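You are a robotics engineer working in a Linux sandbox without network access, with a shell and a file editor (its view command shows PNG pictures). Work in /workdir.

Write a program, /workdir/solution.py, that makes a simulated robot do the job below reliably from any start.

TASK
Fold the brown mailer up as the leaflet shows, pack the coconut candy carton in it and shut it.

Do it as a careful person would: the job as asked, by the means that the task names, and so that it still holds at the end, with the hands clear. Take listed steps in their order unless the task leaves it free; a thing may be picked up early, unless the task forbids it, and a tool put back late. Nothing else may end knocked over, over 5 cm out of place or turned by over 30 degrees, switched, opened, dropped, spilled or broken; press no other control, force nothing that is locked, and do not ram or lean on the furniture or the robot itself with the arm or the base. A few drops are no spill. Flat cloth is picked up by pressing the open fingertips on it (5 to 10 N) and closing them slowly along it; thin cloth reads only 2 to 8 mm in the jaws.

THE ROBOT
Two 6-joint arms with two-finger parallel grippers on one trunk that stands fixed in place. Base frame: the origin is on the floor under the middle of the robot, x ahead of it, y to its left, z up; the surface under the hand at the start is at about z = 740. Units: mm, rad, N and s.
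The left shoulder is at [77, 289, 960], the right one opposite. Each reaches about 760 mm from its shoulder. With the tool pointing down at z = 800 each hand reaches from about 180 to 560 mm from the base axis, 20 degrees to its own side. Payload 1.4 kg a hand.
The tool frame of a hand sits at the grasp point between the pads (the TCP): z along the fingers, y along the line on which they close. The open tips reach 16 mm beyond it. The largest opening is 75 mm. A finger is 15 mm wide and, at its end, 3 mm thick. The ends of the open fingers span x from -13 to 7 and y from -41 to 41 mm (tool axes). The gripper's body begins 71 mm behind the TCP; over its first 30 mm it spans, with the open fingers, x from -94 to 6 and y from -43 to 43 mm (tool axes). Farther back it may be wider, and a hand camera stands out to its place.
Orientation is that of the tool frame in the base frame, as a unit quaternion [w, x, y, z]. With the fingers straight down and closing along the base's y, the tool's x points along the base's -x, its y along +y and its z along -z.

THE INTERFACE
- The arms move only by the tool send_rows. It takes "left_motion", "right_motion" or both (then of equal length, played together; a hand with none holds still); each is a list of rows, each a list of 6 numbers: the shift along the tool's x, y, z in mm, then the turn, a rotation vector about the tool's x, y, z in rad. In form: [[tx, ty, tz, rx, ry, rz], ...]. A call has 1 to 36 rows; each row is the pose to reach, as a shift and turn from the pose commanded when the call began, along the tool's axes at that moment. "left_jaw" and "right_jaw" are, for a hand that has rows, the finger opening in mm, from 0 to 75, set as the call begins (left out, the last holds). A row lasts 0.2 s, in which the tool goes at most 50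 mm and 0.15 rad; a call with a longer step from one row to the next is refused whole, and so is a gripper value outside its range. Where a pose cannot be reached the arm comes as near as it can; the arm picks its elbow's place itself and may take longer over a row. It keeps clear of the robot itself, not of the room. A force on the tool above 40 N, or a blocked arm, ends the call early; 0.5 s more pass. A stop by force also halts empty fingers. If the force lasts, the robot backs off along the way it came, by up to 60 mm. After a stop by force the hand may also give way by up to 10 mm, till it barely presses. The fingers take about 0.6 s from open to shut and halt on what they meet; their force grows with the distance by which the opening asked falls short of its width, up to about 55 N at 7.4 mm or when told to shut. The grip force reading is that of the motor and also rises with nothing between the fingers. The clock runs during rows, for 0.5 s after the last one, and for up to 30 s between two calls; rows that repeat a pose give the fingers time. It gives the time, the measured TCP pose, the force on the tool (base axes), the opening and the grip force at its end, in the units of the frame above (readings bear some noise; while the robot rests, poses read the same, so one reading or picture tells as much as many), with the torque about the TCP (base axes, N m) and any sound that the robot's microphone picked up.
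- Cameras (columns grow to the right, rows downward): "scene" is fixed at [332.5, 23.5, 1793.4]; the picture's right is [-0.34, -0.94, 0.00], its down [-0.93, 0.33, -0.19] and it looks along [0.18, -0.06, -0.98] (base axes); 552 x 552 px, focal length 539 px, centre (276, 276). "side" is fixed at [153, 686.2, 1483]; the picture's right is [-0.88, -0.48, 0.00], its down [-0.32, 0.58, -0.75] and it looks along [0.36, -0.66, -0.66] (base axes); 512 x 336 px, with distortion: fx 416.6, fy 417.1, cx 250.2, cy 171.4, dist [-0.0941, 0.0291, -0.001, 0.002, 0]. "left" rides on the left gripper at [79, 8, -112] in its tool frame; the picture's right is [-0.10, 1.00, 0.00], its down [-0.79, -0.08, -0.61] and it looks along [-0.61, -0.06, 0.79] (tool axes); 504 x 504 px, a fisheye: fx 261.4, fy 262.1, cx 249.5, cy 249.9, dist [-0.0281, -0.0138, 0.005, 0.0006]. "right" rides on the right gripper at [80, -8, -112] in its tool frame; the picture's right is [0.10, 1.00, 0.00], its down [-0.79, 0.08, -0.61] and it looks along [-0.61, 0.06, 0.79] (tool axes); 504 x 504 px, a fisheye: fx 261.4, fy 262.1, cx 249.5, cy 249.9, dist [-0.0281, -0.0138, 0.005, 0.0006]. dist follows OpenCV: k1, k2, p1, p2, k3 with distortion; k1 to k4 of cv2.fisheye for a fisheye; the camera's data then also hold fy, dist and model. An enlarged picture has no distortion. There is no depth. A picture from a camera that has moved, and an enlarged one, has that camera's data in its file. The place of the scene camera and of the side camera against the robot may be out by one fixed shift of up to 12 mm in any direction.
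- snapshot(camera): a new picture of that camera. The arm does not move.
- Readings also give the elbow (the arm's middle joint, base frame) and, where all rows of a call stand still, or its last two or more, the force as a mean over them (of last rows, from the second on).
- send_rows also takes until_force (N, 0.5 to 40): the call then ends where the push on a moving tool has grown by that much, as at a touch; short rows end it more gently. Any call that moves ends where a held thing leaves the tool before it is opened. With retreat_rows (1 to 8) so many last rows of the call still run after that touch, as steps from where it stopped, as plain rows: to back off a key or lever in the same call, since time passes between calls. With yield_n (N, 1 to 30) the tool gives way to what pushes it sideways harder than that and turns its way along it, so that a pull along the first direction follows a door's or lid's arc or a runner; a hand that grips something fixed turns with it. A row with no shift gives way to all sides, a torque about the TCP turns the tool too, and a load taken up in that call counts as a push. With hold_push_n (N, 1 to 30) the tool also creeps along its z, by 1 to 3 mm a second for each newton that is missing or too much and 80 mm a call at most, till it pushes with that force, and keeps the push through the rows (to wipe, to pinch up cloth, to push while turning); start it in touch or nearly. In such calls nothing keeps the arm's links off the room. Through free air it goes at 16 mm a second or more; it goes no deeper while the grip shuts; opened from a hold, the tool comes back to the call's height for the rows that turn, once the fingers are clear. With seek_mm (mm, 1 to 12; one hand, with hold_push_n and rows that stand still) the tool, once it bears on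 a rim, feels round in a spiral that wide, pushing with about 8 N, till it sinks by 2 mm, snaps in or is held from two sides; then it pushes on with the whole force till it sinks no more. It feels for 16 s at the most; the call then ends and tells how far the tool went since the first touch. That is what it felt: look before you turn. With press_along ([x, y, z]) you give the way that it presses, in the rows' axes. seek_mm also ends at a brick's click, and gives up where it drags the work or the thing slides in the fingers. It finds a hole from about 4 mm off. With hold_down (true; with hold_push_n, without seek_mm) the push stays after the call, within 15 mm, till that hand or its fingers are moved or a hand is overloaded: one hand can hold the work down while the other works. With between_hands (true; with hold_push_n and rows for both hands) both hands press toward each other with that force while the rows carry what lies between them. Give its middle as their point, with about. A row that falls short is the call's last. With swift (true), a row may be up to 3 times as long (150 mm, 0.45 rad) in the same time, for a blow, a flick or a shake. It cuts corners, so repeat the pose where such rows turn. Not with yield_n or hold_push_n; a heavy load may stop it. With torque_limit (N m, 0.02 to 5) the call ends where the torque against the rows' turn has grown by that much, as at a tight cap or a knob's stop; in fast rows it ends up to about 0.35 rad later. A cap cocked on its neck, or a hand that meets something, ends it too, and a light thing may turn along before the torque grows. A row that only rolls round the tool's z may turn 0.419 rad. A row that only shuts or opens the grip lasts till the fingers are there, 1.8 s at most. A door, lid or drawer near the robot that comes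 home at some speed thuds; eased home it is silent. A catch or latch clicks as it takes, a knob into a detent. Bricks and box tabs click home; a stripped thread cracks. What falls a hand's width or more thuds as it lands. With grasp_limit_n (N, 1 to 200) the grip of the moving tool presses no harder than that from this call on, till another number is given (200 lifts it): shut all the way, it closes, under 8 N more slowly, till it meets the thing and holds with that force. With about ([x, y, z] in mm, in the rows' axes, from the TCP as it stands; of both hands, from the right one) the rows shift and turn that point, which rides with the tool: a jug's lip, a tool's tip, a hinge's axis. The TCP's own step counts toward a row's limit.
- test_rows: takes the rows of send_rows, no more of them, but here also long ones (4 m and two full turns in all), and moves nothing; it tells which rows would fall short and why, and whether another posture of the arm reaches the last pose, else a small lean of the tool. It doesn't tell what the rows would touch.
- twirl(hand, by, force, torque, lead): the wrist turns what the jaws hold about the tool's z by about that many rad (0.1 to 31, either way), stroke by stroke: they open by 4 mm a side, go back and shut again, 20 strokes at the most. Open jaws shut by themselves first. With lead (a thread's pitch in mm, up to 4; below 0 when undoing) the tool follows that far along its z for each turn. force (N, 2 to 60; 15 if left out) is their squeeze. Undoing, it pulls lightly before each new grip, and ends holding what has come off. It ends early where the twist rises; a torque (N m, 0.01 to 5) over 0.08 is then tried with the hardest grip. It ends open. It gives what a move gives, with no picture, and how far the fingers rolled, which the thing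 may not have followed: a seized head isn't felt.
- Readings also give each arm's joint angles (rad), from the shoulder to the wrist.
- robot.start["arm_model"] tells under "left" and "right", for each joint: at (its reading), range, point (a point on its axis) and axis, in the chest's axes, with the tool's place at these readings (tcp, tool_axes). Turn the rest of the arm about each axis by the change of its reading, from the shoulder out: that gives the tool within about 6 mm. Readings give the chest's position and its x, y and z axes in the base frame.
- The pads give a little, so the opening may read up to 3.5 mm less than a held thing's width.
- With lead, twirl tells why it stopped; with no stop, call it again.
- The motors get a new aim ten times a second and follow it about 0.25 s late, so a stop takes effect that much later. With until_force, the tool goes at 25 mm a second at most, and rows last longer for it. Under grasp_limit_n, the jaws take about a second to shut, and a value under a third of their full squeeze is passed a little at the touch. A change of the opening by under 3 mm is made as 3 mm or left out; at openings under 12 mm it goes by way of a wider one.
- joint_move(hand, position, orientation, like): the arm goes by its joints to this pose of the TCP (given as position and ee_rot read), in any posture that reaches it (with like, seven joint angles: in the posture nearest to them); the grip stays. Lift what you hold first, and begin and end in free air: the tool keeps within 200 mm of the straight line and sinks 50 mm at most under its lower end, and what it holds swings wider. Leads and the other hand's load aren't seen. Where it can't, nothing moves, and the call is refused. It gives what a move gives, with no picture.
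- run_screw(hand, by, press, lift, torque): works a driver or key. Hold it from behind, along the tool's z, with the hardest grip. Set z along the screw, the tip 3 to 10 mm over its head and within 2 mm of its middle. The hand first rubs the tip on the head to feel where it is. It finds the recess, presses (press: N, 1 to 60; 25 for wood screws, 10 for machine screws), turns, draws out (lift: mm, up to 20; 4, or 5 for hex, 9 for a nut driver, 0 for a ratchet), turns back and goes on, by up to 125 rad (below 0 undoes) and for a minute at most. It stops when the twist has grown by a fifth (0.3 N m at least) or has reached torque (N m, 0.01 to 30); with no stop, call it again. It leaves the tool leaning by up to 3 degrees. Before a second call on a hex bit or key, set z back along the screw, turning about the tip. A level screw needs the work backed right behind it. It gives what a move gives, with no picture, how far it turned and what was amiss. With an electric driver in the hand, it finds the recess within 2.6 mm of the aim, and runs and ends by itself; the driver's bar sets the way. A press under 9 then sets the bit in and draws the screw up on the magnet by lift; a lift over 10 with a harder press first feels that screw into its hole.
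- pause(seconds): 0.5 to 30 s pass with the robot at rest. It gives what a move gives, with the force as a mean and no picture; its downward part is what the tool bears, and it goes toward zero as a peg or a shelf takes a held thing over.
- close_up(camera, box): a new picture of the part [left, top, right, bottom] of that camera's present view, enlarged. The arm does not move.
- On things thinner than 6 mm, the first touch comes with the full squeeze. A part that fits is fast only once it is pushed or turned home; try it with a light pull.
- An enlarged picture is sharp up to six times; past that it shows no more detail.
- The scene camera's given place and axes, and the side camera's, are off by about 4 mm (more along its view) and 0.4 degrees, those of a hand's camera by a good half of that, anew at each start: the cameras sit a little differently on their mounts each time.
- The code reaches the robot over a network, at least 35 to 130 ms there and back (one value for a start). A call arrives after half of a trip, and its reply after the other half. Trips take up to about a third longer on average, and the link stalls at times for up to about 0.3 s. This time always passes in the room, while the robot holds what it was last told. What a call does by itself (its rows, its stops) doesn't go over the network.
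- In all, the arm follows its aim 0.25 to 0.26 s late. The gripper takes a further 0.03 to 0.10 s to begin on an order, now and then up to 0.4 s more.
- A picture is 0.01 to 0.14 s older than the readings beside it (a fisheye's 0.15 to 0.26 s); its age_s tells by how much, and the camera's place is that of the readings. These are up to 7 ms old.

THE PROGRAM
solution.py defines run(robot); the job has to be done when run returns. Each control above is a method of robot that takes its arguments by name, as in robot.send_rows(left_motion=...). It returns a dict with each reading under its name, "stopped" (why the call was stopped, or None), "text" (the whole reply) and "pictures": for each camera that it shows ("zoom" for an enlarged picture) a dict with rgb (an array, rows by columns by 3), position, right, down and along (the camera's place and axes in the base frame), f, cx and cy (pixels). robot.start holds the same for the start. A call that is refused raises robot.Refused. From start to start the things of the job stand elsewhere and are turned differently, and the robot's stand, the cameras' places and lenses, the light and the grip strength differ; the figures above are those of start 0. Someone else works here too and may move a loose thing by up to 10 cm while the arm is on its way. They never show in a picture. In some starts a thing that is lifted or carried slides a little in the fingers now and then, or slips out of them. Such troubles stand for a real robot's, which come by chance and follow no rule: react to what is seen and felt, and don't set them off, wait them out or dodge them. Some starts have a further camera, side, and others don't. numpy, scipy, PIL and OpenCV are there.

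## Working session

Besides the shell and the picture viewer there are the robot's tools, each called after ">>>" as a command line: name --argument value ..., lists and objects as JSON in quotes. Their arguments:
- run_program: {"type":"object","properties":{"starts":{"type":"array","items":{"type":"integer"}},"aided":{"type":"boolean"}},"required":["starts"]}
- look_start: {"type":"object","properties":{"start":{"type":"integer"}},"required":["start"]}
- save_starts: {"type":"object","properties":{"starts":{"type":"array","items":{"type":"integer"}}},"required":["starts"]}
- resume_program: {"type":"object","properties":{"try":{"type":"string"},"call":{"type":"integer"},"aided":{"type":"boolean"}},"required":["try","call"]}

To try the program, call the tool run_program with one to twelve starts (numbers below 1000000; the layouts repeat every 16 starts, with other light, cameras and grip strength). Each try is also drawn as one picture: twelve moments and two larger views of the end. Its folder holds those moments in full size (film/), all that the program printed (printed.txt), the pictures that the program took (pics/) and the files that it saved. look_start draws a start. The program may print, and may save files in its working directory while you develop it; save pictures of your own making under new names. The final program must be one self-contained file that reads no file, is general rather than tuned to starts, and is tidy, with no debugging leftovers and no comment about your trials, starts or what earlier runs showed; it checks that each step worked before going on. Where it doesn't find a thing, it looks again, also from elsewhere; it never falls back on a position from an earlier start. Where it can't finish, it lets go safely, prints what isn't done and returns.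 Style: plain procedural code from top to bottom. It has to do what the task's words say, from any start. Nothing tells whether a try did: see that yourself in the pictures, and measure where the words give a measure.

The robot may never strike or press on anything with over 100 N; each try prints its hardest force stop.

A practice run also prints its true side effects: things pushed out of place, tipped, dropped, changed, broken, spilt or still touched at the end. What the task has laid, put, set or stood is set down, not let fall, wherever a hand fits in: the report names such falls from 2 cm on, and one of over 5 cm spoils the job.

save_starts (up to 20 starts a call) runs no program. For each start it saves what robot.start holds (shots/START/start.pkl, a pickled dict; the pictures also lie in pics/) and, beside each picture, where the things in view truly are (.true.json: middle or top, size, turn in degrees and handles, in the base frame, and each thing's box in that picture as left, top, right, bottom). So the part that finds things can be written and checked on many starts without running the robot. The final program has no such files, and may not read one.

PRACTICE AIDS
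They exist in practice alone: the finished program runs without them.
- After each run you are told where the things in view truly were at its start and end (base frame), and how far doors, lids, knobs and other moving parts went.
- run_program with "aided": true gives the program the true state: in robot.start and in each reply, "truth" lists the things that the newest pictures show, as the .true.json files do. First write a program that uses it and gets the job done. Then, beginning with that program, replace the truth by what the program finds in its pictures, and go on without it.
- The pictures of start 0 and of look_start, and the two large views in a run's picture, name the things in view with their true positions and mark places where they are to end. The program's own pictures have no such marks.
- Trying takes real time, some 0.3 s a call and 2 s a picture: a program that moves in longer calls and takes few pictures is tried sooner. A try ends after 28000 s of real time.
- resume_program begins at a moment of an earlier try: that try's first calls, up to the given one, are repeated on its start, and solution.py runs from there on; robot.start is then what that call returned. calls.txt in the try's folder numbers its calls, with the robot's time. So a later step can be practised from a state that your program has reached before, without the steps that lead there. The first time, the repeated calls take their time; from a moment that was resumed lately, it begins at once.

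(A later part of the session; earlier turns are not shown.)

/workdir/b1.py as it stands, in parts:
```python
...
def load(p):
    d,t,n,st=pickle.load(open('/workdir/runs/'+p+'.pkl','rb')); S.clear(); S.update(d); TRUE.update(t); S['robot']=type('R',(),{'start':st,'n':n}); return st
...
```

>>> run_program --starts '[342,346,348,322]' --aided true

```text
start 342: the program ran to its end; ended at 661 s after 432 calls; force stops 0; side effects: none; picture: runs/071_start342/film.png
truly, at the start (base frame, mm): brown mailer middle [319.0, 108.0, 741.0], turned -55.0 degrees; coconut candy carton middle [356.0, -225.0, 756.0], turned -119.0 degrees; brown mailer inside top [323.0, 110.0, 743.0], turned -55.0 degrees; brown mailer front wall middle [247.0, 58.0, 741.0], turned to 0.0 degrees (shut 90.0, open 0.0); brown mailer back wall middle [392.0, 158.0, 741.0], turned to -0.0 degrees (shut 90.0, open 0.0); brown mailer left outer wall middle [250.0, 209.0, 741.0], turned to -0.0 degrees (shut 90.0, open 0.0); brown mailer left front ear middle [182.0, 154.0, 741.0], turned to -0.0 degrees (shut 90.0, open 0.0); brown mailer right front ear middle [314.0, -37.0, 741.0], turned to -0.0 degrees (shut 90.0, open 0.0); brown mailer right inner wall middle [425.0, -46.0, 741.0], turned to 0.0 degrees (shut 90.0, open 0.0); brown mailer left back ear middle [325.0, 253.0, 741.0], turned to 0.0 degrees (shut 90.0, open 0.0); brown mailer right outer wall middle [389.0, 7.0, 741.0], turned to -0.0 degrees (shut 90.0, open 0.0); brown mailer left wall top middle [231.0, 235.0, 741.0], turned to 0.0 degrees (shut 90.0, open 0.0); brown mailer right wall top middle [407.0, -19.0, 741.0], turned to 0.0 degrees (shut 90.0, open 0.0); brown mailer right back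 ear middle [457.0, 62.0, 741.0], turned to 0.0 degrees (shut 90.0, open 0.0); brown mailer left inner wall middle [213.0, 262.0, 741.0], turned to 0.0 degrees (shut 90.0, open 0.0); brown mailer lid middle [463.0, 207.0, 741.0], turned to -0.0 degrees (shut 90.0, open 0.0)
truly, at the end (base frame, mm): brown mailer middle [398.0, 50.0, 741.0], turned -89.0 degrees; coconut candy carton middle [342.0, -427.0, 756.0], turned -180.0 degrees; brown mailer inside top [402.0, 50.0, 743.0], turned -89.0 degrees; brown mailer left inner wall middle [395.0, 204.0, 812.0], turned to 1.3 degrees (shut 90.0, open 0.0); brown mailer left wall top middle [396.0, 184.0, 788.0], turned to 1.3 degrees (shut 90.0, open 0.0); cross pin middle [511.0, -382.0, 754.0], turned -90.0 degrees; cross pin middle [511.0, -418.0, 754.0], turned -90.0 degrees; cross pin middle [511.0, -346.0, 754.0], turned -90.0 degrees; cross pin middle [511.0, -454.0, 754.0], turned -90.0 degrees; pin rest middle [510.0, -400.0, 749.0], turned -90.0 degrees; brown mailer left outer wall middle [396.0, 162.0, 763.0], turned to 48.6 degrees (shut 90.0, open 0.0); brown mailer left front ear middle [361.0, 139.0, 771.0], turned to 91.0 degrees (shut 90.0, open 0.0); brown mailer right inner wall middle [400.0, -105.0, 812.0], turned to 1.4 degrees (shut 90.0, open 0.0); brown mailer left lid wing middle [497.0, 155.0, 850.0], turned to 0.0 degrees (shut 90.0, open 0.0); brown mailer left back ear middle [441.0, 140.0, 777.0], turned to 90.1 degrees (shut 90.0, open 0.0); brown mailer right wall top middle [400.0, -85.0, 787.0], turned to 1.4 degrees (shut 90.0, open 0.0)
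truly, parts that move: brown mailer front wall turns from 90 (shut) to 0 (open) degrees: 0 at the start, 0 to 145.2 on the way, 85.5 at the end; brown mailer back wall turns from 90 (shut) to 0 (open) degrees: -0 at the start, -0.4 to 145 on the way, 68.8 at the end; brown mailer left outer wall turns from 90 (shut) to 0 (open) degrees: -0 at the start, -0 to 90.5 on the way, 48.6 at the end; brown mailer left front ear turns from 90 (shut) to 0 (open) degrees: -0 at the start, -24.5 to 157.7 on the way, 91 at the end; brown mailer right front ear turns from 90 (shut) to 0 (open) degrees: -0 at the start, -24.5 to 158.6 on the way, 94 at the end; brown mailer right inner wall turns from 90 (shut) to 0 (open) degrees: 0 at the start, 0 to 6.4 on the way, 1.4 at the end; brown mailer left back ear turns from 90 (shut) to 0 (open) degrees: 0 at the start, -24.2 to 156.2 on the way, 90.1 at the end; brown mailer right outer wall turns from 90 (shut) to 0 (open) degrees: -0 at the start, -0 to 88.7 on the way, 47.7 at the end
stopped: stopped
not done: lock the right wall, lock the left wall, pack the carton, fold the tuck, fold the right wing, fold the left wing, shut the lid

start 346: the program ran to its end; ended at 694 s after 441 calls; force stops 0; side effects: none; picture: runs/071_start346/film.png
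truly, at the start (base frame, mm): brown mailer middle [442.0, 178.0, 741.0], turned -78.0 degrees; coconut candy carton middle [654.0, -92.0, 756.0], turned 102.0 degrees; brown mailer inside top [446.0, 179.0, 743.0], turned -78.0 degrees; brown mailer left front ear middle [334.0, 274.0, 741.0], turned to -0.0 degrees (shut 90.0, open 0.0); brown mailer front wall middle [356.0, 160.0, 741.0], turned to 0.0 degrees (shut 90.0, open 0.0); brown mailer left outer wall middle [418.0, 298.0, 741.0], turned to -0.0 degrees (shut 90.0, open 0.0); brown mailer left wall top middle [411.0, 329.0, 741.0], turned to 0.0 degrees (shut 90.0, open 0.0); brown mailer left inner wall middle [405.0, 361.0, 741.0], turned to 0.0 degrees (shut 90.0, open 0.0); cross pin middle [561.0, -304.0, 754.0], turned -90.0 degrees; cross pin middle [561.0, -268.0, 754.0], turned -90.0 degrees; brown mailer left back ear middle [504.0, 309.0, 741.0], turned to 0.0 degrees (shut 90.0, open 0.0); brown mailer right front ear middle [381.0, 47.0, 741.0], turned to -0.0 degrees (shut 90.0, open 0.0); brown mailer back wall middle [529.0, 196.0, 741.0], turned to -0.0 degrees (shut 90.0, open 0.0); cross pin middle [561.0, -232.0, 754.0], turned -90.0 degrees; pin rest middle [560.0, -250.0, 749.0], turned -90.0 degrees; brown mailer right outer wall middle [467.0, 58.0, 741.0], turned to -0.0 degrees (shut 90.0, open 0.0)
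truly, at the end (base frame, mm): brown mailer middle [407.0, 41.0, 741.0], turned -90.0 degrees; coconut candy carton middle [348.0, -430.0, 756.0], turned 5.0 degrees; brown mailer inside top [411.0, 41.0, 743.0], turned -90.0 degrees; brown mailer left inner wall middle [407.0, 196.0, 811.0], turned to 1.3 degrees (shut 90.0, open 0.0); brown mailer left wall top middle [407.0, 175.0, 787.0], turned to 1.2 degrees (shut 90.0, open 0.0); brown mailer left front ear middle [372.0, 132.0, 771.0], turned to 85.8 degrees (shut 90.0, open 0.0); brown mailer left outer wall middle [407.0, 154.0, 763.0], turned to 47.4 degrees (shut 90.0, open 0.0); brown mailer right inner wall middle [407.0, -114.0, 812.0], turned to 1.3 degrees (shut 90.0, open 0.0); brown mailer left lid wing middle [506.0, 144.0, 851.0], turned to 0.1 degrees (shut 90.0, open 0.0); cross pin middle [561.0, -304.0, 754.0], turned -90.0 degrees; brown mailer left back ear middle [451.0, 133.0, 776.0], turned to 84.4 degrees (shut 90.0, open 0.0); cross pin middle [561.0, -268.0, 754.0], turned -90.0 degrees; brown mailer right wall top middle [407.0, -94.0, 787.0], turned to 1.3 degrees (shut 90.0, open 0.0); cross pin middle [561.0, -232.0, 754.0], turned -90.0 degrees; pin rest middle [560.0, -250.0, 749.0], turned -90.0 degrees; cross pin middle [561.0, -196.0, 754.0], turned -90.0 degrees
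truly, parts that move: brown mailer left front ear turns from 90 (shut) to 0 (open) degrees: -0 at the start, -24.3 to 161.4 on the way, 85.8 at the end; brown mailer front wall turns from 90 (shut) to 0 (open) degrees: 0 at the start, 0 to 145.1 on the way, 85.3 at the end; brown mailer left outer wall turns from 90 (shut) to 0 (open) degrees: -0 at the start, -0 to 89.9 on the way, 47.4 at the end; brown mailer left wall top turns from 90 (shut) to 0 (open) degrees: 0 at the start, 0 to 7.4 on the way, 1.2 at the end; brown mailer left inner wall turns from 90 (shut) to 0 (open) degrees: 0 at the start, 0 to 6.6 on the way, 1.3 at the end; brown mailer left back ear turns from 90 (shut) to 0 (open) degrees: 0 at the start, -22 to 146.9 on the way, 84.4 at the end; brown mailer right front ear turns from 90 (shut) to 0 (open) degrees: -0 at the start, -24.3 to 165.7 on the way, 98.1 at the end; brown mailer back wall turns from 90 (shut) to 0 (open) degrees: -0 at the start, -0.3 to 144.3 on the way, 70.3 at the end
stopped: stopped
not done: lock the right wall, lock the left wall, pack the carton, fold the tuck, fold the right wing, fold the left wing, shut the lid

start 348: the program ran to its end; ended at 693 s after 423 calls; force stops 0; side effects: none; picture: runs/071_start348/film.png
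truly, at the start (base frame, mm): brown mailer middle [287.0, 41.0, 741.0], turned -82.0 degrees; coconut candy carton middle [444.0, -179.0, 756.0], turned 9.0 degrees; brown mailer inside top [291.0, 42.0, 743.0], turned -82.0 degrees; brown mailer right inner wall middle [312.0, -143.0, 741.0], turned to 0.0 degrees (shut 90.0, open 0.0); brown mailer right wall top middle [308.0, -112.0, 741.0], turned to 0.0 degrees (shut 90.0, open 0.0); brown mailer left outer wall middle [270.0, 163.0, 741.0], turned to -0.0 degrees (shut 90.0, open 0.0); brown mailer right outer wall middle [303.0, -80.0, 741.0], turned to -0.0 degrees (shut 90.0, open 0.0); brown mailer left back ear middle [357.0, 168.0, 741.0], turned to 0.0 degrees (shut 90.0, open 0.0); brown mailer left wall top middle [266.0, 195.0, 741.0], turned to 0.0 degrees (shut 90.0, open 0.0); brown mailer right front ear middle [217.0, -85.0, 741.0], turned to -0.0 degrees (shut 90.0, open 0.0); brown mailer left inner wall middle [261.0, 226.0, 741.0], turned to 0.0 degrees (shut 90.0, open 0.0); brown mailer back wall middle [374.0, 53.0, 741.0], turned to -0.0 degrees (shut 90.0, open 0.0); brown mailer right back ear middle [388.0, -62.0, 741.0], turned to 0.0 degrees (shut 90.0, open 0.0); brown mailer left front ear middle [185.0, 145.0, 741.0], turned to -0.0 degrees (shut 90.0, open 0.0); brown mailer left lid wing middle [447.0, 168.0, 741.0], turned to 0.0 degrees (shut 90.0, open 0.0); brown mailer front wall middle [200.0, 30.0, 741.0], turned to -0.0 degrees (shut 90.0, open 0.0)
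truly, at the end (base frame, mm): brown mailer middle [408.0, 46.0, 741.0], turned -90.0 degrees; coconut candy carton middle [348.0, -430.0, 756.0], turned 0.0 degrees; brown mailer inside top [412.0, 46.0, 743.0], turned -90.0 degrees; brown mailer left inner wall middle [408.0, 201.0, 812.0], turned to 1.3 degrees (shut 90.0, open 0.0); cross pin middle [511.0, -382.0, 754.0], turned -90.0 degrees; cross pin middle [511.0, -418.0, 754.0], turned -90.0 degrees; cross pin middle [511.0, -346.0, 754.0], turned -90.0 degrees; cross pin middle [511.0, -454.0, 754.0], turned -90.0 degrees; brown mailer left wall top middle [408.0, 181.0, 787.0], turned to 1.3 degrees (shut 90.0, open 0.0); pin rest middle [510.0, -400.0, 749.0], turned -90.0 degrees; brown mailer left front ear middle [373.0, 138.0, 771.0], turned to 85.5 degrees (shut 90.0, open 0.0); brown mailer left outer wall middle [408.0, 159.0, 763.0], turned to 48.2 degrees (shut 90.0, open 0.0); brown mailer right inner wall middle [409.0, -108.0, 812.0], turned to 1.3 degrees (shut 90.0, open 0.0); brown mailer left lid wing middle [508.0, 150.0, 851.0], turned to 0.0 degrees (shut 90.0, open 0.0); brown mailer left back ear middle [452.0, 138.0, 776.0], turned to 86.5 degrees (shut 90.0, open 0.0); brown mailer right wall top middle [409.0, -88.0, 787.0], turned to 1.3 degrees (shut 90.0, open 0.0)
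truly, parts that move: brown mailer right inner wall turns from 90 (shut) to 0 (open) degrees: 0 at the start, 0 to 6.6 on the way, 1.3 at the end; brown mailer right wall top turns from 90 (shut) to 0 (open) degrees: 0 at the start, 0 to 7.4 on the way, 1.3 at the end; brown mailer left outer wall turns from 90 (shut) to 0 (open) degrees: -0 at the start, -0 to 90.5 on the way, 48.2 at the end; brown mailer right outer wall turns from 90 (shut) to 0 (open) degrees: -0 at the start, -0 to 89.6 on the way, 48 at the end; brown mailer left back ear turns from 90 (shut) to 0 (open) degrees: 0 at the start, -21.9 to 150.1 on the way, 86.5 at the end; brown mailer left wall top turns from 90 (shut) to 0 (open) degrees: 0 at the start, 0 to 7.8 on the way, 1.3 at the end; brown mailer right front ear turns from 90 (shut) to 0 (open) degrees: -0 at the start, -24.7 to 156.1 on the way, 89.5 at the end; brown mailer left inner wall turns from 90 (shut) to 0 (open) degrees: 0 at the start, 0 to 6.5 on the way, 1.3 at the end
stopped: stopped
not done: lock the right wall, lock the left wall, pack the carton, fold the tuck, fold the right wing, fold the left wing, shut the lid

start 322: the program ran to its end; ended at 758 s after 474 calls; force stops 0; side effects: none; picture: runs/071_start322/film.png
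truly, at the start (base frame, mm): brown mailer middle [447.0, 73.0, 741.0], turned -14.0 degrees; coconut candy carton middle [507.0, -212.0, 756.0], turned -21.0 degrees; brown mailer inside top [447.0, 77.0, 743.0], turned -14.0 degrees; cross pin middle [611.0, -454.0, 754.0], turned -90.0 degrees; brown mailer left lid wing middle [388.0, 268.0, 741.0], turned to 0.0 degrees (shut 90.0, open 0.0); cross pin middle [611.0, -418.0, 754.0], turned -90.0 degrees; brown mailer tuck flap middle [508.0, 323.0, 741.0], turned to -0.0 degrees (shut 90.0, open 0.0); cross pin middle [611.0, -382.0, 754.0], turned -90.0 degrees; pin rest middle [610.0, -400.0, 749.0], turned -90.0 degrees; cross pin middle [611.0, -346.0, 754.0], turned -90.0 degrees; brown mailer lid middle [488.0, 243.0, 741.0], turned to -0.0 degrees (shut 90.0, open 0.0); brown mailer left back ear middle [354.0, 185.0, 741.0], turned to 0.0 degrees (shut 90.0, open 0.0); press spindle middle [715.0, -445.0, 788.0], turned 0.0 degrees; cross beam middle [715.0, -530.0, 756.0], turned 0.0 degrees; brown mailer back wall middle [468.0, 159.0, 741.0], turned to -0.0 degrees (shut 90.0, open 0.0)
truly, at the end (base frame, mm): brown mailer middle [417.0, 54.0, 741.0], turned -88.0 degrees; coconut candy carton middle [428.0, -417.0, 756.0], turned 2.0 degrees; brown mailer inside top [421.0, 54.0, 743.0], turned -88.0 degrees; brown mailer left inner wall middle [411.0, 210.0, 810.0], turned to 1.3 degrees (shut 90.0, open 0.0); brown mailer left wall top middle [412.0, 189.0, 786.0], turned to 1.2 degrees (shut 90.0, open 0.0); brown mailer left front ear middle [377.0, 146.0, 772.0], turned to 83.1 degrees (shut 90.0, open 0.0); brown mailer left outer wall middle [413.0, 167.0, 763.0], turned to 46.7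 degrees (shut 90.0, open 0.0); brown mailer right inner wall middle [424.0, -99.0, 813.0], turned to 1.4 degrees (shut 90.0, open 0.0); brown mailer left lid wing middle [510.0, 161.0, 852.0], turned to 0.0 degrees (shut 90.0, open 0.0); cross pin middle [611.0, -382.0, 754.0], turned -90.0 degrees; cross pin middle [611.0, -418.0, 754.0], turned -90.0 degrees; cross pin middle [611.0, -346.0, 754.0], turned -90.0 degrees; cross pin middle [611.0, -454.0, 754.0], turned -90.0 degrees; brown mailer left back ear middle [456.0, 146.0, 776.0], turned to 88.4 degrees (shut 90.0, open 0.0); brown mailer right wall top middle [423.0, -79.0, 788.0], turned to 1.3 degrees (shut 90.0, open 0.0); pin rest middle [610.0, -400.0, 749.0], turned -90.0 degrees
truly, parts that move: brown mailer left lid wing turns from 90 (shut) to 0 (open) degrees: 0 at the start, 0 to 0 on the way, 0 at the end; brown mailer tuck flap turns from 90 (shut) to 0 (open) degrees: -0 at the start, -1.2 to 3.4 on the way, -1.1 at the end; brown mailer lid turns from 90 (shut) to 0 (open) degrees: -0 at the start, -6.4 to 10.4 on the way, -0.9 at the end; brown mailer left back ear turns from 90 (shut) to 0 (open) degrees: 0 at the start, -24.8 to 153.2 on the way, 88.4 at the end; brown mailer back wall turns from 90 (shut) to 0 (open) degrees: -0 at the start, -0.3 to 145.2 on the way, 71.6 at the end; brown mailer left inner wall turns from 90 (shut) to 0 (open) degrees: -0 at the start, -0 to 6.1 on the way, 1.3 at the end; brown mailer left wall top turns from 90 (shut) to 0 (open) degrees: -0 at the start, -0 to 6.9 on the way, 1.2 at the end; brown mailer left outer wall turns from 90 (shut) to 0 (open) degrees: -0 at the start, -0 to 88.7 on the way, 46.7 at the end
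setback: a move ended early: stopped in row 8 (right hand): the arm was blocked; the commanded pose is now the measured one
stopped: stopped
not done: lock the right wall, lock the left wall, pack the carton, fold the tuck, fold the right wing, fold the left wing, shut the lid
```

```bash
cd /workdir; for s in 342 346 348 322; do echo "=== $s"; awk '/^== s7/{p=1} p' runs/071_start$s/log.txt | cut -c1-150; done
```

```text
=== 342
== s7 call 274 t 436
## 8 fold_ears ('right',)
grip 2.5 l -45,-59,32.0 F3,-6,-0 front=90 back=83 397,10,742 -3
look289 0.37 [err 0.9 -1.6 0.6 back 83/82] r 214,-71,159.1 F1,-1,2 front=89 back=82 404,41,742 -89
behind r 120,86,15.6 F-1,6,-2 Rbe=-7 
pushed 40 153.9 r 58,39,23.6 F1,-2,-3 back=72 Rbe=145 
held r 59,43,24.0 F1,-1,-2 back=71 Rbe=147 404,41,741 -89
look301 0.35 [err 0.7 -1.6 0.6 back 72/71 Rbe 85/85] r 215,-72,161.4 F1,4,1 Rbe=85 404,41,742 -89
behind r 119,-85,23.5 F-0,0,3  
pushed 36 155.3 r 60,-39,22.5 F2,-2,1 Rfe=154 
held r 60,-39,22.6 F2,-2,0  
look313 0.34 [err 0.4 -0.9 0.9 back 73/71 Rfe 91/89 Rbe 89/85] r 215,-75,160.6 F-1,3,1 Rfe=89 
== s8 call 313 t 494
## 9 fold_ears ('left',)
look318 0.37 [err -0.5 -0.2 0.4 back 71/71] l -218,-69,156.9 F-1,3,0 front=85 404,41,741 -89
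grip 2.3 r 47,-60,28.1 F3,-5,1 front=89 402,41,742 -89
look332 0.37 [err -1.3 -0.9 0.5 back 72/71] l -216,-68,160.4 F-1,-4,-0 front=90 430,4,741 -90
behind l -119,89,9.4 F-1,6,-2 back=72 Lbe=-7 
pushed 40 155.2 l -56,43,23.9 F-1,1,2 Lbe=155 428,5,742 -89
held l -58,47,24.7 F-1,-0,2 back=68 Lbe=156 429,5,741 -89
look343 0.37 [err -0.3 -1.5 0.5 back 69/68 Lbe 89/90] l -216,-69,162.1 F-2,4,2 Lbe=90 
behind l -117,-80,26.8 F0,4,-3  
pushed 36 154.5 l -60,-38,22.9 F-0,4,-2 Lfe=157 
held l -61,-39,22.5 F-0,3,-1  
look355 0.37 [err -0.7 -0.7 0.2 back 69/68 Lfe 90/91] l -218,-69,159.5 F0,3,0 Lfe=91 
== s9 call 355 t 552
## 10 stand_side ('left',)
look359 0.36 [err -0.5 -0.7 0.3 back 68/68 Lfe 93/91 Lbe 90/90 Louter 1/0] l -217,-71,159.0 F2,-4,-2  
tilted r 52,-56,38.8 F-2,5,-2 front=89 Router=5 Rtop=1 431,3,756 -90 tilt 7
under l -195,1,11.0 F-2,4,-4 front=90 Louter=10 Router=1 Ltop=5 Linner=4 432,4,742 -90
held l -84,2,100.7 F-3,-5,1 Louter=90 Lbe=91 Ltop=8 Linner=6 432,4,741 -90
look374 0.34 [err -0.5 -0.6 0.4 back 70/68 Louter 50/49] l -218,-67,158.1 F-2,5,-0 Louter=49 Ltop=1 Linner=1 
== s10 call 374 t 580
## 11 stand_side ('right',)
look379 0.33 [err 0.1 -0.3 1.2 back 70/68 Rfe 88/84 Rbe 93/84] r 216,-68,160.1 F1,4,0 front=86 Rfe=84 432,3,741 -90
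grip 2.5 l -45,-57,31.0 F-2,-5,2 front=89 Lbe=90 432,4,742 -89
look394 0.34 [err 0.8 -1.7 1.3 back 71/69 lid -5/0 Louter 54/49 Rbe 91/84] r 214,-69,160.1 F0,5,1  404,43,742 -90
look398 0.35 [err 0.6 -0.6 0.9 back 70/69 Louter 57/49 Rfe 82/84 Rbe 84/84 Router 2/1] r 215,-70,160.0 F-2,-1,0  403,43,742 -90
behind r 116,-28,23.6 F-1,5,-3  
pushed 38 162.4 r 56,-42,26.6 F1,-1,1 Rfe=158 
held r 57,-43,25.6 F2,-1,2  
look409 0.35 [err 0.3 -0.7 0.7 back 70/69 Louter 56/49 Rfe 92/94] r 215,-69,161.2 F-2,3,0 Rfe=94 
tilted l -55,-63,36.1 F1,3,-1 front=90 397,53,751 -89 tilt 5
under r 196,4,14.4 F2,2,0 front=91 Rinner=4 Router=9 Rtop=5 398,50,742 -89
held r 82,2,101.1 F2,-5,1 Rinner=6 Router=89 Rtop=6 Rbe=89 
look422 0.33 [err 0.4 -1.3 0.6 back 71/69 Louter 54/49 Rfe 99/94 Router 49/48] r 216,-65,164.0 F-0,4,1 Rinner=1 Router=48 Rtop=1 Rbe=85 
== s11 call 422 t 644
=== 346
== s7 call 290 t 474
## 8 fold_ears ('right',)
grip 2.3 l -41,-58,30.9 F3,-7,-0 front=90 back=82 405,-21,742 1
look300 0.27 [err 1.1 -0.4 0.8 back 83/80] r 216,-68,158.1 F2,2,3 back=80 411,39,742 -91
behind r 122,82,12.4 F-2,6,-3 Rbe=-5 
pushed 39 157.3 r 57,41,25.0 F2,-1,-2 back=71 Rbe=148 411,39,741 -91
held r 57,45,25.8 F1,-1,-3 back=69 Rbe=150 
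look312 0.32 [err -0.0 -1.1 0.8 back 70/69 Rbe 90/86] r 216,-70,160.6 F1,4,2 Rbe=86 
behind r 118,-81,26.0 F-0,4,-3  
pushed 35 156.2 r 60,-40,24.2 F3,-4,1 Rfe=158 411,39,742 -90
held r 60,-40,23.5 F4,-3,1 Rfe=159 
look324 0.28 [err -0.5 0.1 0.4 back 70/69 Rfe 88/92 Rbe 90/86] r 216,-69,161.0 F-1,3,1 Rfe=92 
== s8 call 324 t 528
## 9 fold_ears ('left',)
look329 0.32 [err -0.7 -1.3 0.3 back 70/69] l -218,-67,161.1 F0,2,-0 front=86 412,39,741 -90
grip 2.3 r 46,-59,29.5 F1,-4,1 front=90 410,38,742 -90
look344 0.32 [err 0.5 -1.3 0.3 back 70/69] l -217,-70,159.5 F-0,-4,-1  437,-7,742 -90
behind l -119,89,9.4 F-1,-7,2 Lbe=-6 back=71 437,-8,741 -90
pushed 40 152.4 l -58,42,24.3 F-1,0,1 front=91 Lbe=146 back=72 437,-7,741 -90
held l -60,46,23.8 F-1,0,2 Lbe=147 back=70 
look354 0.30 [err 0.1 -1.7 0.5 back 71/70 Lbe 82/84] l -218,-68,159.9 F-2,4,2 Lbe=84 
behind l -119,-81,25.5 F-0,4,-0  
pushed 34 154.2 l -62,-39,21.0 F-1,2,-2 Lfe=160 
held l -62,-41,20.6 F-1,2,-1 Lfe=161 
look366 0.32 [err -0.3 -0.7 0.3 back 71/70 Lfe 92/93] l -216,-68,161.4 F0,3,1 Lfe=93 
== s9 call 366 t 586
## 10 stand_side ('left',)
look370 0.32 [err -0.4 -0.9 0.3 back 71/70 Lfe 92/93 Lbe 83/84 Louter -0/0] l -216,-70,159.8 F2,-4,-1  
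tilted r 54,-54,38.0 F-3,5,-2 front=90 Router=4 Rtop=1 441,-14,754 -91 tilt 6
under l -197,3,14.6 F-3,3,-5 Louter=9 Ltop=4 Linner=4 Router=1 443,-11,742 -91
held l -82,1,100.4 F-3,-5,-0 Louter=90 Ltop=7 Linner=6 Lbe=90 443,-11,741 -91
look384 0.29 [err -0.3 -1.1 0.2 back 71/70 Louter 48/48] l -218,-68,161.7 F-2,4,1 Louter=48 Ltop=1 Linner=1 Lbe=84 
== s10 call 384 t 613
## 11 stand_side ('right',)
look389 0.26 [err 0.7 0.1 0.5 back 72/70] r 219,-67,160.0 F0,4,0 front=86 Rfe=79 443,-12,741 -91
grip 2.3 l -45,-56,30.6 F-1,-6,1 front=89 445,-13,742 -91
look402 0.29 [err 0.3 -0.6 0.7 back 72/70 Rbe 90/86] r 215,-72,160.2 F0,4,2  410,35,742 -91
look406 0.29 [err 1.2 -0.4 0.7 back 72/70 Rfe 78/79 Rbe 92/86 Router 2/0] r 216,-69,159.8 F2,4,-0  
behind r 118,-30,21.9 F-0,-1,2  
pushed 35 166.8 r 57,-46,21.7 F3,-2,1 Rfe=165 
held r 56,-46,22.1 F2,-3,1  
look418 0.29 [err 0.9 -0.3 0.6 back 72/70 Rfe 94/98 Rbe 92/86] r 216,-69,162.1 F-1,4,1 Rfe=98 
tilted l -54,-61,37.6 F2,4,-2  408,43,752 -90 tilt 6
under r 194,-1,13.0 F1,1,2 front=90 Router=9 Rtop=5 Rinner=4 409,39,742 -90
held r 82,3,102.6 F3,-5,0 Router=90 Rbe=90 Rtop=7 Rinner=6 
look431 0.27 [err 1.1 -0.7 0.3 back 72/70 Rbe 92/86 Router 50/48] r 217,-67,160.3 F1,3,0 Router=48 Rbe=86 Rtop=1 Rinner=1 
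== s11 call 431 t 676
=== 348
== s7 call 281 t 479
## 8 fold_ears ('right',)
grip 2.2 l -44,-60,30.4 F3,-6,0 back=82 front=90 416,11,742 1
look292 0.32 [err 0.6 -1.8 0.6 back 80/80 Rbe -4/-8] r 215,-72,160.0 F2,4,0 back=80 412,43,741 -90
behind r 122,84,14.0 F-1,7,-2 Rbe=-6 412,43,742 -90
pushed 39 154.5 r 58,41,21.7 F2,-2,-2 back=74 Rbe=145 412,43,741 -90
held r 59,44,22.2 F1,-0,-1 back=72 Rbe=148 
look303 0.31 [err 0.4 -1.5 0.5 back 72/72 Rbe 87/85] r 215,-71,160.8 F1,3,1 Rbe=85 412,43,742 -90
behind r 119,-84,22.8 F-1,5,-2  
pushed 36 151.3 r 61,-38,25.8 F4,-3,2 Rfe=155 412,43,741 -89
held r 60,-38,25.7 F4,-2,2 Rfe=156 412,43,742 -89
look315 0.31 [err 0.3 -0.3 0.1 back 72/72 Rfe 93/90] r 214,-72,160.8 F-0,4,1 Rfe=90 
== s8 call 315 t 535
## 9 fold_ears ('left',)
look320 0.32 [err -0.5 0.4 -0.2 back 73/72] l -218,-68,158.4 F-1,3,1 front=86 412,43,741 -89
grip 2.6 r 44,-56,31.0 F3,-5,2 front=90 415,45,742 -89
look333 0.35 [err -0.1 -0.4 0.4 back 73/71] l -213,-71,161.0 F-0,-5,-2  443,2,742 -90
behind l -120,86,6.8 F0,5,-4 Lbe=-2 443,0,742 -90
pushed 41 154.2 l -56,42,24.9 F-1,1,2 Lbe=148 443,0,741 -90
held l -57,46,26.3 F-0,0,2 Lbe=150 back=68 
look345 0.34 [err -0.1 -0.7 0.2 back 70/68 Lbe 86/87] l -214,-70,160.5 F-2,4,1 Lbe=87 443,0,742 -90
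behind l -119,-83,24.9 F-1,0,3  
pushed 37 155.9 l -59,-39,23.6 F0,4,-1 Lfe=156 443,0,741 -90
held l -59,-39,23.4 F-0,3,-1 Lfe=157 
look357 0.33 [err -0.1 -0.1 0.2 back 69/68 Lfe 93/91] l -215,-72,161.3 F-1,4,0 Lfe=91 
== s9 call 357 t 597
## 10 stand_side ('left',)
look361 0.34 [err -0.2 -0.5 0.2 back 70/68 Lfe 93/91 Lbe 88/87 Louter 1/0] l -215,-72,160.7 F1,-2,-0  
tilted r 52,-62,37.1 F-2,4,-2 Router=5 439,-5,751 -90 tilt 6
under l -196,3,13.7 F-3,4,-4 Louter=10 Router=1 Ltop=5 Linner=4 441,-2,742 -90
held l -83,-1,99.9 F-2,-5,1 Louter=90 Lbe=91 Ltop=8 Linner=6 441,-2,741 -90
look375 0.33 [err 0.1 -0.4 0.4 back 70/68 Louter 50/49] l -216,-70,161.4 F-2,4,2 Louter=49 Lbe=87 Ltop=1 Linner=1 441,-2,742 -90
== s10 call 375 t 626
## 11 stand_side ('right',)
look380 0.31 [err 0.2 -0.1 0.7 back 69/68] r 216,-72,160.0 F-0,3,-1 Rfe=81 front=86 440,-3,741 -90
grip 2.2 l -46,-60,29.3 F-2,-4,2 front=90 439,-3,742 -89
look394 0.30 [err 0.6 -1.3 0.4 back 70/69 Rfe 86/81] r 215,-69,161.7 F1,3,1 back=69 front=89 412,41,742 -90
look398 0.31 [err 0.5 -1.4 0.2 back 70/69 Rfe 85/81 Rbe 87/85 Router 1/0] r 215,-72,160.9 F-2,4,1  
tilted l -57,-60,36.8 F2,5,-1  409,49,752 -89 tilt 6
under r 194,-1,14.9 F1,1,1 Rinner=4 Rtop=5 Router=9 front=90 409,45,742 -89
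held r 81,3,104.5 F3,-4,0 Rinner=6 Rtop=7 Router=90 Rfe=90 Rbe=89 
look413 0.29 [err 0.8 -0.3 -0.0 back 70/69 Router 50/48] r 215,-67,162.7 F1,3,2 Rinner=1 Rtop=1 Router=48 Rbe=85 409,45,741 -89
== s11 call 413 t 675
=== 322
== s7 call 319 t 522
## 8 fold_ears ('right',)
grip 2.3 l -42,-59,30.1 F3,-6,0 back=83 front=90 421,22,742 1
look332 0.28 [err -0.7 -0.5 0.1 back 82/81] r 215,-71,157.5 F2,4,1 back=81 418,53,742 -87
behind r 105,63,9.5 F-1,8,-3 back=84 Rbe=18 416,59,742 -85
pushed 42 156.5 r 54,40,24.5 F2,-1,-1 back=72 Rbe=142 front=91 414,58,742 -86
held r 55,43,25.1 F2,-1,-1 back=69 Rbe=144 
look344 0.31 [err -1.1 -0.5 0.4 back 70/69 Rbe 85/83] r 215,-69,160.0 F1,3,2 Rbe=83 414,58,741 -86
behind r 123,-80,23.8 F-1,1,1  
pushed 37 155.8 r 59,-38,23.6 F3,-2,1 Rfe=156 414,58,742 -86
held r 59,-38,23.8 F3,-1,-0 Rfe=157 
look356 0.33 [err -1.1 0.0 0.5 back 70/69 Rfe 93/91] r 211,-79,160.4 F-1,3,1 Rfe=91 
== s8 call 356 t 581
## 9 fold_ears ('left',)
look361 0.30 [err -0.8 -1.6 0.7 back 70/69] l -216,-64,163.2 F1,1,-2 front=83 414,58,741 -86
grip 2.3 r 45,-59,29.8 F3,-5,2 front=90 412,59,742 -86
look375 0.34 [err -0.6 -1.2 -0.1 back 71/70] l -214,-69,162.6 F-1,-3,-0 back=70 447,14,743 -87 tilt 1
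behind l -118,86,8.7 F-1,8,-4 Lbe=-6 back=72 447,13,742 -87
pushed 40 150.5 l -59,40,22.5 F-0,1,2 Lbe=151 back=73 445,13,742 -86
held l -61,43,21.4 F-1,2,1 Lbe=153 back=71 446,13,741 -86
look387 0.34 [err -1.5 -1.4 -0.3 back 72/71 Lbe 91/88] l -218,-68,161.1 F-2,4,1 Lbe=88 446,13,742 -86
behind l -122,-81,24.2 F1,4,-3  446,13,741 -86
pushed 36 154.8 l -60,-37,21.9 F-1,3,-0 Lfe=155 446,13,742 -87
held l -59,-38,21.9 F0,4,-2 Lfe=156 446,13,741 -87
look399 0.36 [err -1.2 -0.5 0.7 back 72/71 Lfe 88/90] l -216,-65,161.9 F-0,4,1 Lfe=90 446,13,742 -87
== s9 call 399 t 644
## 10 stand_side ('left',)
look403 0.35 [err -1.3 -1.2 0.7 back 72/71 Lfe 86/90 Lbe 87/88 Louter 0/0] l -216,-67,159.9 F2,-3,-0  446,13,741 -87
tilted r 56,-56,35.7 F-2,3,-2 Router=5 448,4,750 -88 tilt 5
under l -196,0,10.3 F-3,3,-4 Linner=3 Ltop=4 Louter=7 Router=1 451,6,742 -88
held l -83,-1,98.0 F-2,-3,2 Lbe=89 Linner=5 Ltop=6 Louter=89 451,6,741 -88
look417 0.33 [err -1.1 -1.1 -0.1 back 72/71 Louter 49/48] l -218,-65,159.7 F-2,4,1 Linner=1 Ltop=1 Louter=48 
== s10 call 417 t 672
## 11 stand_side ('right',)
look422 0.31 [err -0.9 0.0 0.7 back 72/71] r 217,-69,159.1 F0,5,-0 front=84 Rfe=73 450,5,741 -88
grip 2.3 l -46,-59,31.1 F-2,-6,1 front=88 450,5,743 -88 tilt 1
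look434 0.32 [err -1.4 -1.0 0.4 back 73/71] r 213,-69,159.4 F1,5,1 Louter=47 front=90 416,51,742 -88
look438 0.32 [err -1.2 -1.4 0.3 back 73/71 Rfe 75/73 Rbe 85/83 Router 1/0] r 214,-69,158.1 F1,4,1  
behind r 118,-31,22.6 F-1,4,-2  
pushed 38 159.6 r 57,-40,27.1 F2,-1,2 Rfe=158 
held r 56,-40,27.4 F2,-1,2  
look450 0.33 [err -1.7 0.4 0.2 back 73/71 Rfe 96/94] r 216,-71,159.7 F-1,5,0 Rfe=94 415,51,742 -88
tilted l -50,-57,38.9 F2,4,-0 front=88 418,55,754 -87 tilt 7
under r 196,3,15.1 F1,1,1 Router=11 Rtop=5 front=90 Rinner=5 418,53,742 -88
held r 80,5,101.8 F3,-3,0 Router=91 Rbe=91 Rtop=9 Rinner=8 418,53,741 -87
look464 0.31 [err -1.5 -0.1 -0.1 back 74/72 lid -6/-1 Rfe 101/94 Router 51/49] r 216,-70,157.0 F0,3,1 Router=49 Rbe=83 Rtop=1 Rinner=1 418,53,742 -87
== s11 call 464 t 740
```

```bash
cd /workdir; awk '/^== s5/{p=1} /^== s8/{p=0} p' runs/071_start322/log.txt | cut -c1-170; grep -n RETRY -B6 runs/071_start322/log.txt | cut -c1-170 | head -20; python - <<'E'
import pickle,glob
for s in (322,342,346,348):
    for f in sorted(glob.glob(f'runs/071_start{s}/look*.pkl')):
        d=pickle.load(open(f,'rb'))
        if d['est'][1]['front']>70 and d['est'][1]['left back ear']<60:
            print(s,f[-7:-4],d['worked'],{k:(round(d['est'][1][k]),round(d['true_folds'].get(k,0))) for k in d['est'][1] if 'ear' in k}, [k for k in d['loose'] if 'ear' in k].__len__())
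E
```

```text
== s5 call 242 t 406
## 6 fold_back ()
look246 0.34 [err 0.0 0.7 0.9 back 0/-0] r -69,-217,158.4 F3,-0,0  422,26,742 1
seesaw r -29,-102,-0.4 F1,2,6 front=14 422,24,756 1 tilt 14
pushed 119.1 1.0 l -30,-34,177.8 F-5,2,-0 tuck=3 lid=10 back=109 front=19 421,24,741 1
pushed 121.5 0.9 l -28,-41,173.3 F-6,3,1 back=112 
held 121.9 l -28,-43,173.1 F-6,4,-0 lid=9 back=113 
look270 0.37 [err 0.0 0.2 0.7 front 24/19 back 60/60] l -74,298,189.8 F4,2,1 tuck=2 lid=1 back=60 421,23,741 1
pushed 141.3 8.3 l -31,17,37.5 F-6,6,8 Lbe=-7 back=139 Rbe=-7 
pushed 143.7 9.3 l -31,15,35.3 F-5,7,9 tuck=0 lid=-2 Lbe=-14 back=142 Rbe=-14 
pushed 144.2 10.4 l -31,14,34.6 F-6,6,10 lid=-3 Lbe=-17 Rbe=-17 
pushed 144.5 11.3 l -32,14,34.3 F-3,7,10 Lbe=-18 back=143 Rbe=-18 
pushed 144.3 12.3 l -32,14,34.0 F-3,6,10 lid=-4 Lbe=-19 Rbe=-19 
pushed 145.1 13.2 l -32,13,33.0 F-5,6,11 lid=-5 Lbe=-21 back=144 Rbe=-21 
held 145.5 l -31,12,33.0 F-4,6,10 tuck=-1 lid=-6 Lbe=-25 back=145 Rbe=-25 
look288 0.36 [err -1.0 0.4 0.8 back 86/85] l -73,215,161.4 F2,2,1 lid=0 Lbe=-10 back=85 Rbe=-10 
== s6 call 290 t 480
## 7 fold_front ()
look294 0.35 [err -0.2 0.4 0.7 front 21/19 back 86/85] r -76,-214,156.3 F4,1,0  
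look303 0.34 [err 0.1 0.7 0.7 back 87/85] r -76,-215,155.7 F3,0,2  
pushed 143.3 8.5 r -26,-25,27.8 F-2,-7,9 front=137 Rfe=-3 Lfe=-3 
pushed 144.8 8.9 r -26,-24,26.9 F-2,-6,8 front=138 Rfe=-6 Lfe=-6 
pushed 145.3 9.7 r -26,-23,26.3 F-2,-8,10 front=139 Rfe=-9 Lfe=-9 
pushed 146.2 10.4 r -26,-23,25.6 F-3,-8,10 front=140 Rfe=-11 Lfe=-11 
pushed 147.3 10.8 r -27,-22,24.7 F-2,-6,11 Rfe=-12 Lfe=-12 
held 147.6 r -26,-22,24.5 F-1,-7,9 front=142 Rfe=-14 Lfe=-14 
look319 0.30 [err -1.8 0.6 0.5 front 84/83 back 86/85 Rbe 1/-10] r -66,-216,159.5 F3,-0,1 front=83 Rfe=-1 Lfe=-1 
== s7 call 319 t 522
## 8 fold_ears ('right',)
grip 2.3 l -42,-59,30.1 F3,-6,0 back=83 front=90 421,22,742 1
look332 0.28 [err -0.7 -0.5 0.1 back 82/81] r 215,-71,157.5 F2,4,1 back=81 418,53,742 -87
behind r 105,63,9.5 F-1,8,-3 back=84 Rbe=18 416,59,742 -85
pushed 42 156.5 r 54,40,24.5 F2,-1,-1 back=72 Rbe=142 front=91 414,58,742 -86
held r 55,43,25.1 F2,-1,-1 back=69 Rbe=144 
look344 0.31 [err -1.1 -0.5 0.4 back 70/69 Rbe 85/83] r 215,-69,160.0 F1,3,2 Rbe=83 414,58,741 -86
behind r 123,-80,23.8 F-1,1,1  
pushed 37 155.8 r 59,-38,23.6 F3,-2,1 Rfe=156 414,58,742 -86
held r 59,-38,23.8 F3,-1,-0 Rfe=157 
look356 0.33 [err -1.1 0.0 0.5 back 70/69 Rfe 93/91] r 211,-79,160.4 F-1,3,1 Rfe=91 
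24-gauge [ -8.9 -12.4   3. ] -2.6
25-== s4 call 161 t 279
26-## 5 loosen_front ()
27-look165 0.36 [err 0.2 0.1 0.0 ] r -66,-217,159.9 F-0,-0,3  422,24,742 2
28-look173 0.35 [err 0.2 0.0 -0.0 ] r -67,-217,158.6 F1,-1,2  422,24,741 2
29-edge 9 r -27,-92,0.8 F-4,-19,4  
30:RETRY Stopped a move ended early: stopped in row 8 (right hand): the arm was blocked; the commanded pose is now the measured one
322 319 ('front', 'back') {'left front ear': (-11, -1), 'left back ear': (-8, -10), 'right front ear': (-1, -1), 'right back ear': (1, -10)} 2
322 332 ('back',) {'left front ear': (-11, -1), 'left back ear': (-8, -10), 'right front ear': (-1, -1), 'right back ear': (1, -10)} 0
322 344 ('right back ear', 'back') {'left front ear': (-11, -1), 'left back ear': (-8, -10), 'right front ear': (-1, -1), 'right back ear': (85, 83)} 1
322 356 ('right front ear', 'back') {'left front ear': (-11, -1), 'left back ear': (-8, -10), 'right front ear': (93, 91), 'right back ear': (85, 83)} 2
322 361 ('back',) {'left front ear': (-3, -1), 'left back ear': (-12, -10), 'right front ear': (93, 91), 'right back ear': (85, 83)} 2
322 375 ('back',) {'left front ear': (-3, -1), 'left back ear': (-9, -10), 'right front ear': (93, 91), 'right back ear': (85, 83)} 1
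342 274 ('front', 'back') {'left front ear': (-11, -10), 'left back ear': (-8, -10), 'right front ear': (-5, -10), 'right back ear': (-9, -10)} 2
342 289 ('back',) {'left front ear': (-11, -10), 'left back ear': (-8, -10), 'right front ear': (-12, -10), 'right back ear': (-8, -10)} 2
342 301 ('right back ear', 'back') {'left front ear': (-11, -10), 'left back ear': (-8, -10), 'right front ear': (-11, -10), 'right back ear': (85, 85)} 2
342 313 ('right front ear', 'back') {'left front ear': (-11, -10), 'left back ear': (-8, -10), 'right front ear': (91, 89), 'right back ear': (89, 85)} 2
342 318 ('back',) {'left front ear': (-9, -10), 'left back ear': (-11, -10), 'right front ear': (91, 89), 'right back ear': (89, 85)} 2
342 332 ('back',) {'left front ear': (-11, -10), 'left back ear': (-9, -10), 'right front ear': (91, 89), 'right back ear': (89, 85)} 2
346 290 ('front', 'back') {'left front ear': (-11, -10), 'left back ear': (-8, -8), 'right front ear': (-7, -10), 'right back ear': (-6, -8)} 2
346 300 ('back',) {'left front ear': (-11, -10), 'left back ear': (-8, -8), 'right front ear': (-9, -10), 'right back ear': (-7, -8)} 2
346 312 ('right back ear', 'back') {'left front ear': (-11, -10), 'left back ear': (-8, -8), 'right front ear': (-9, -10), 'right back ear': (90, 86)} 2
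346 324 ('right front ear', 'back') {'left front ear': (-11, -10), 'left back ear': (-8, -8), 'right front ear': (88, 92), 'right back ear': (90, 86)} 2
346 329 ('back',) {'left front ear': (-9, -10), 'left back ear': (-8, -8), 'right front ear': (88, 92), 'right back ear': (90, 86)} 2
346 344 ('back',) {'left front ear': (-11, -10), 'left back ear': (-8, -8), 'right front ear': (88, 92), 'right back ear': (90, 86)} 2
348 281 ('front', 'back') {'left front ear': (-11, -10), 'left back ear': (-8, -8), 'right front ear': (-11, -10), 'right back ear': (-8, -8)} 2
348 292 ('back',) {'left front ear': (-11, -10), 'left back ear': (-8, -8), 'right front ear': (-9, -10), 'right back ear': (-4, -8)} 2
348 303 ('right back ear', 'back') {'left front ear': (-11, -10), 'left back ear': (-8, -8), 'right front ear': (-9, -10), 'right back ear': (87, 85)} 2
348 315 ('right front ear', 'back') {'left front ear': (-11, -10), 'left back ear': (-8, -8), 'right front ear': (93, 90), 'right back ear': (88, 85)} 2
348 320 ('back',) {'left front ear': (-8, -10), 'left back ear': (-7, -8), 'right front ear': (93, 90), 'right back ear': (88, 85)} 2
348 333 ('back',) {'left front ear': (-10, -10), 'left back ear': (-7, -8), 'right front ear': (93, 90), 'right back ear': (88, 85)} 2
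```

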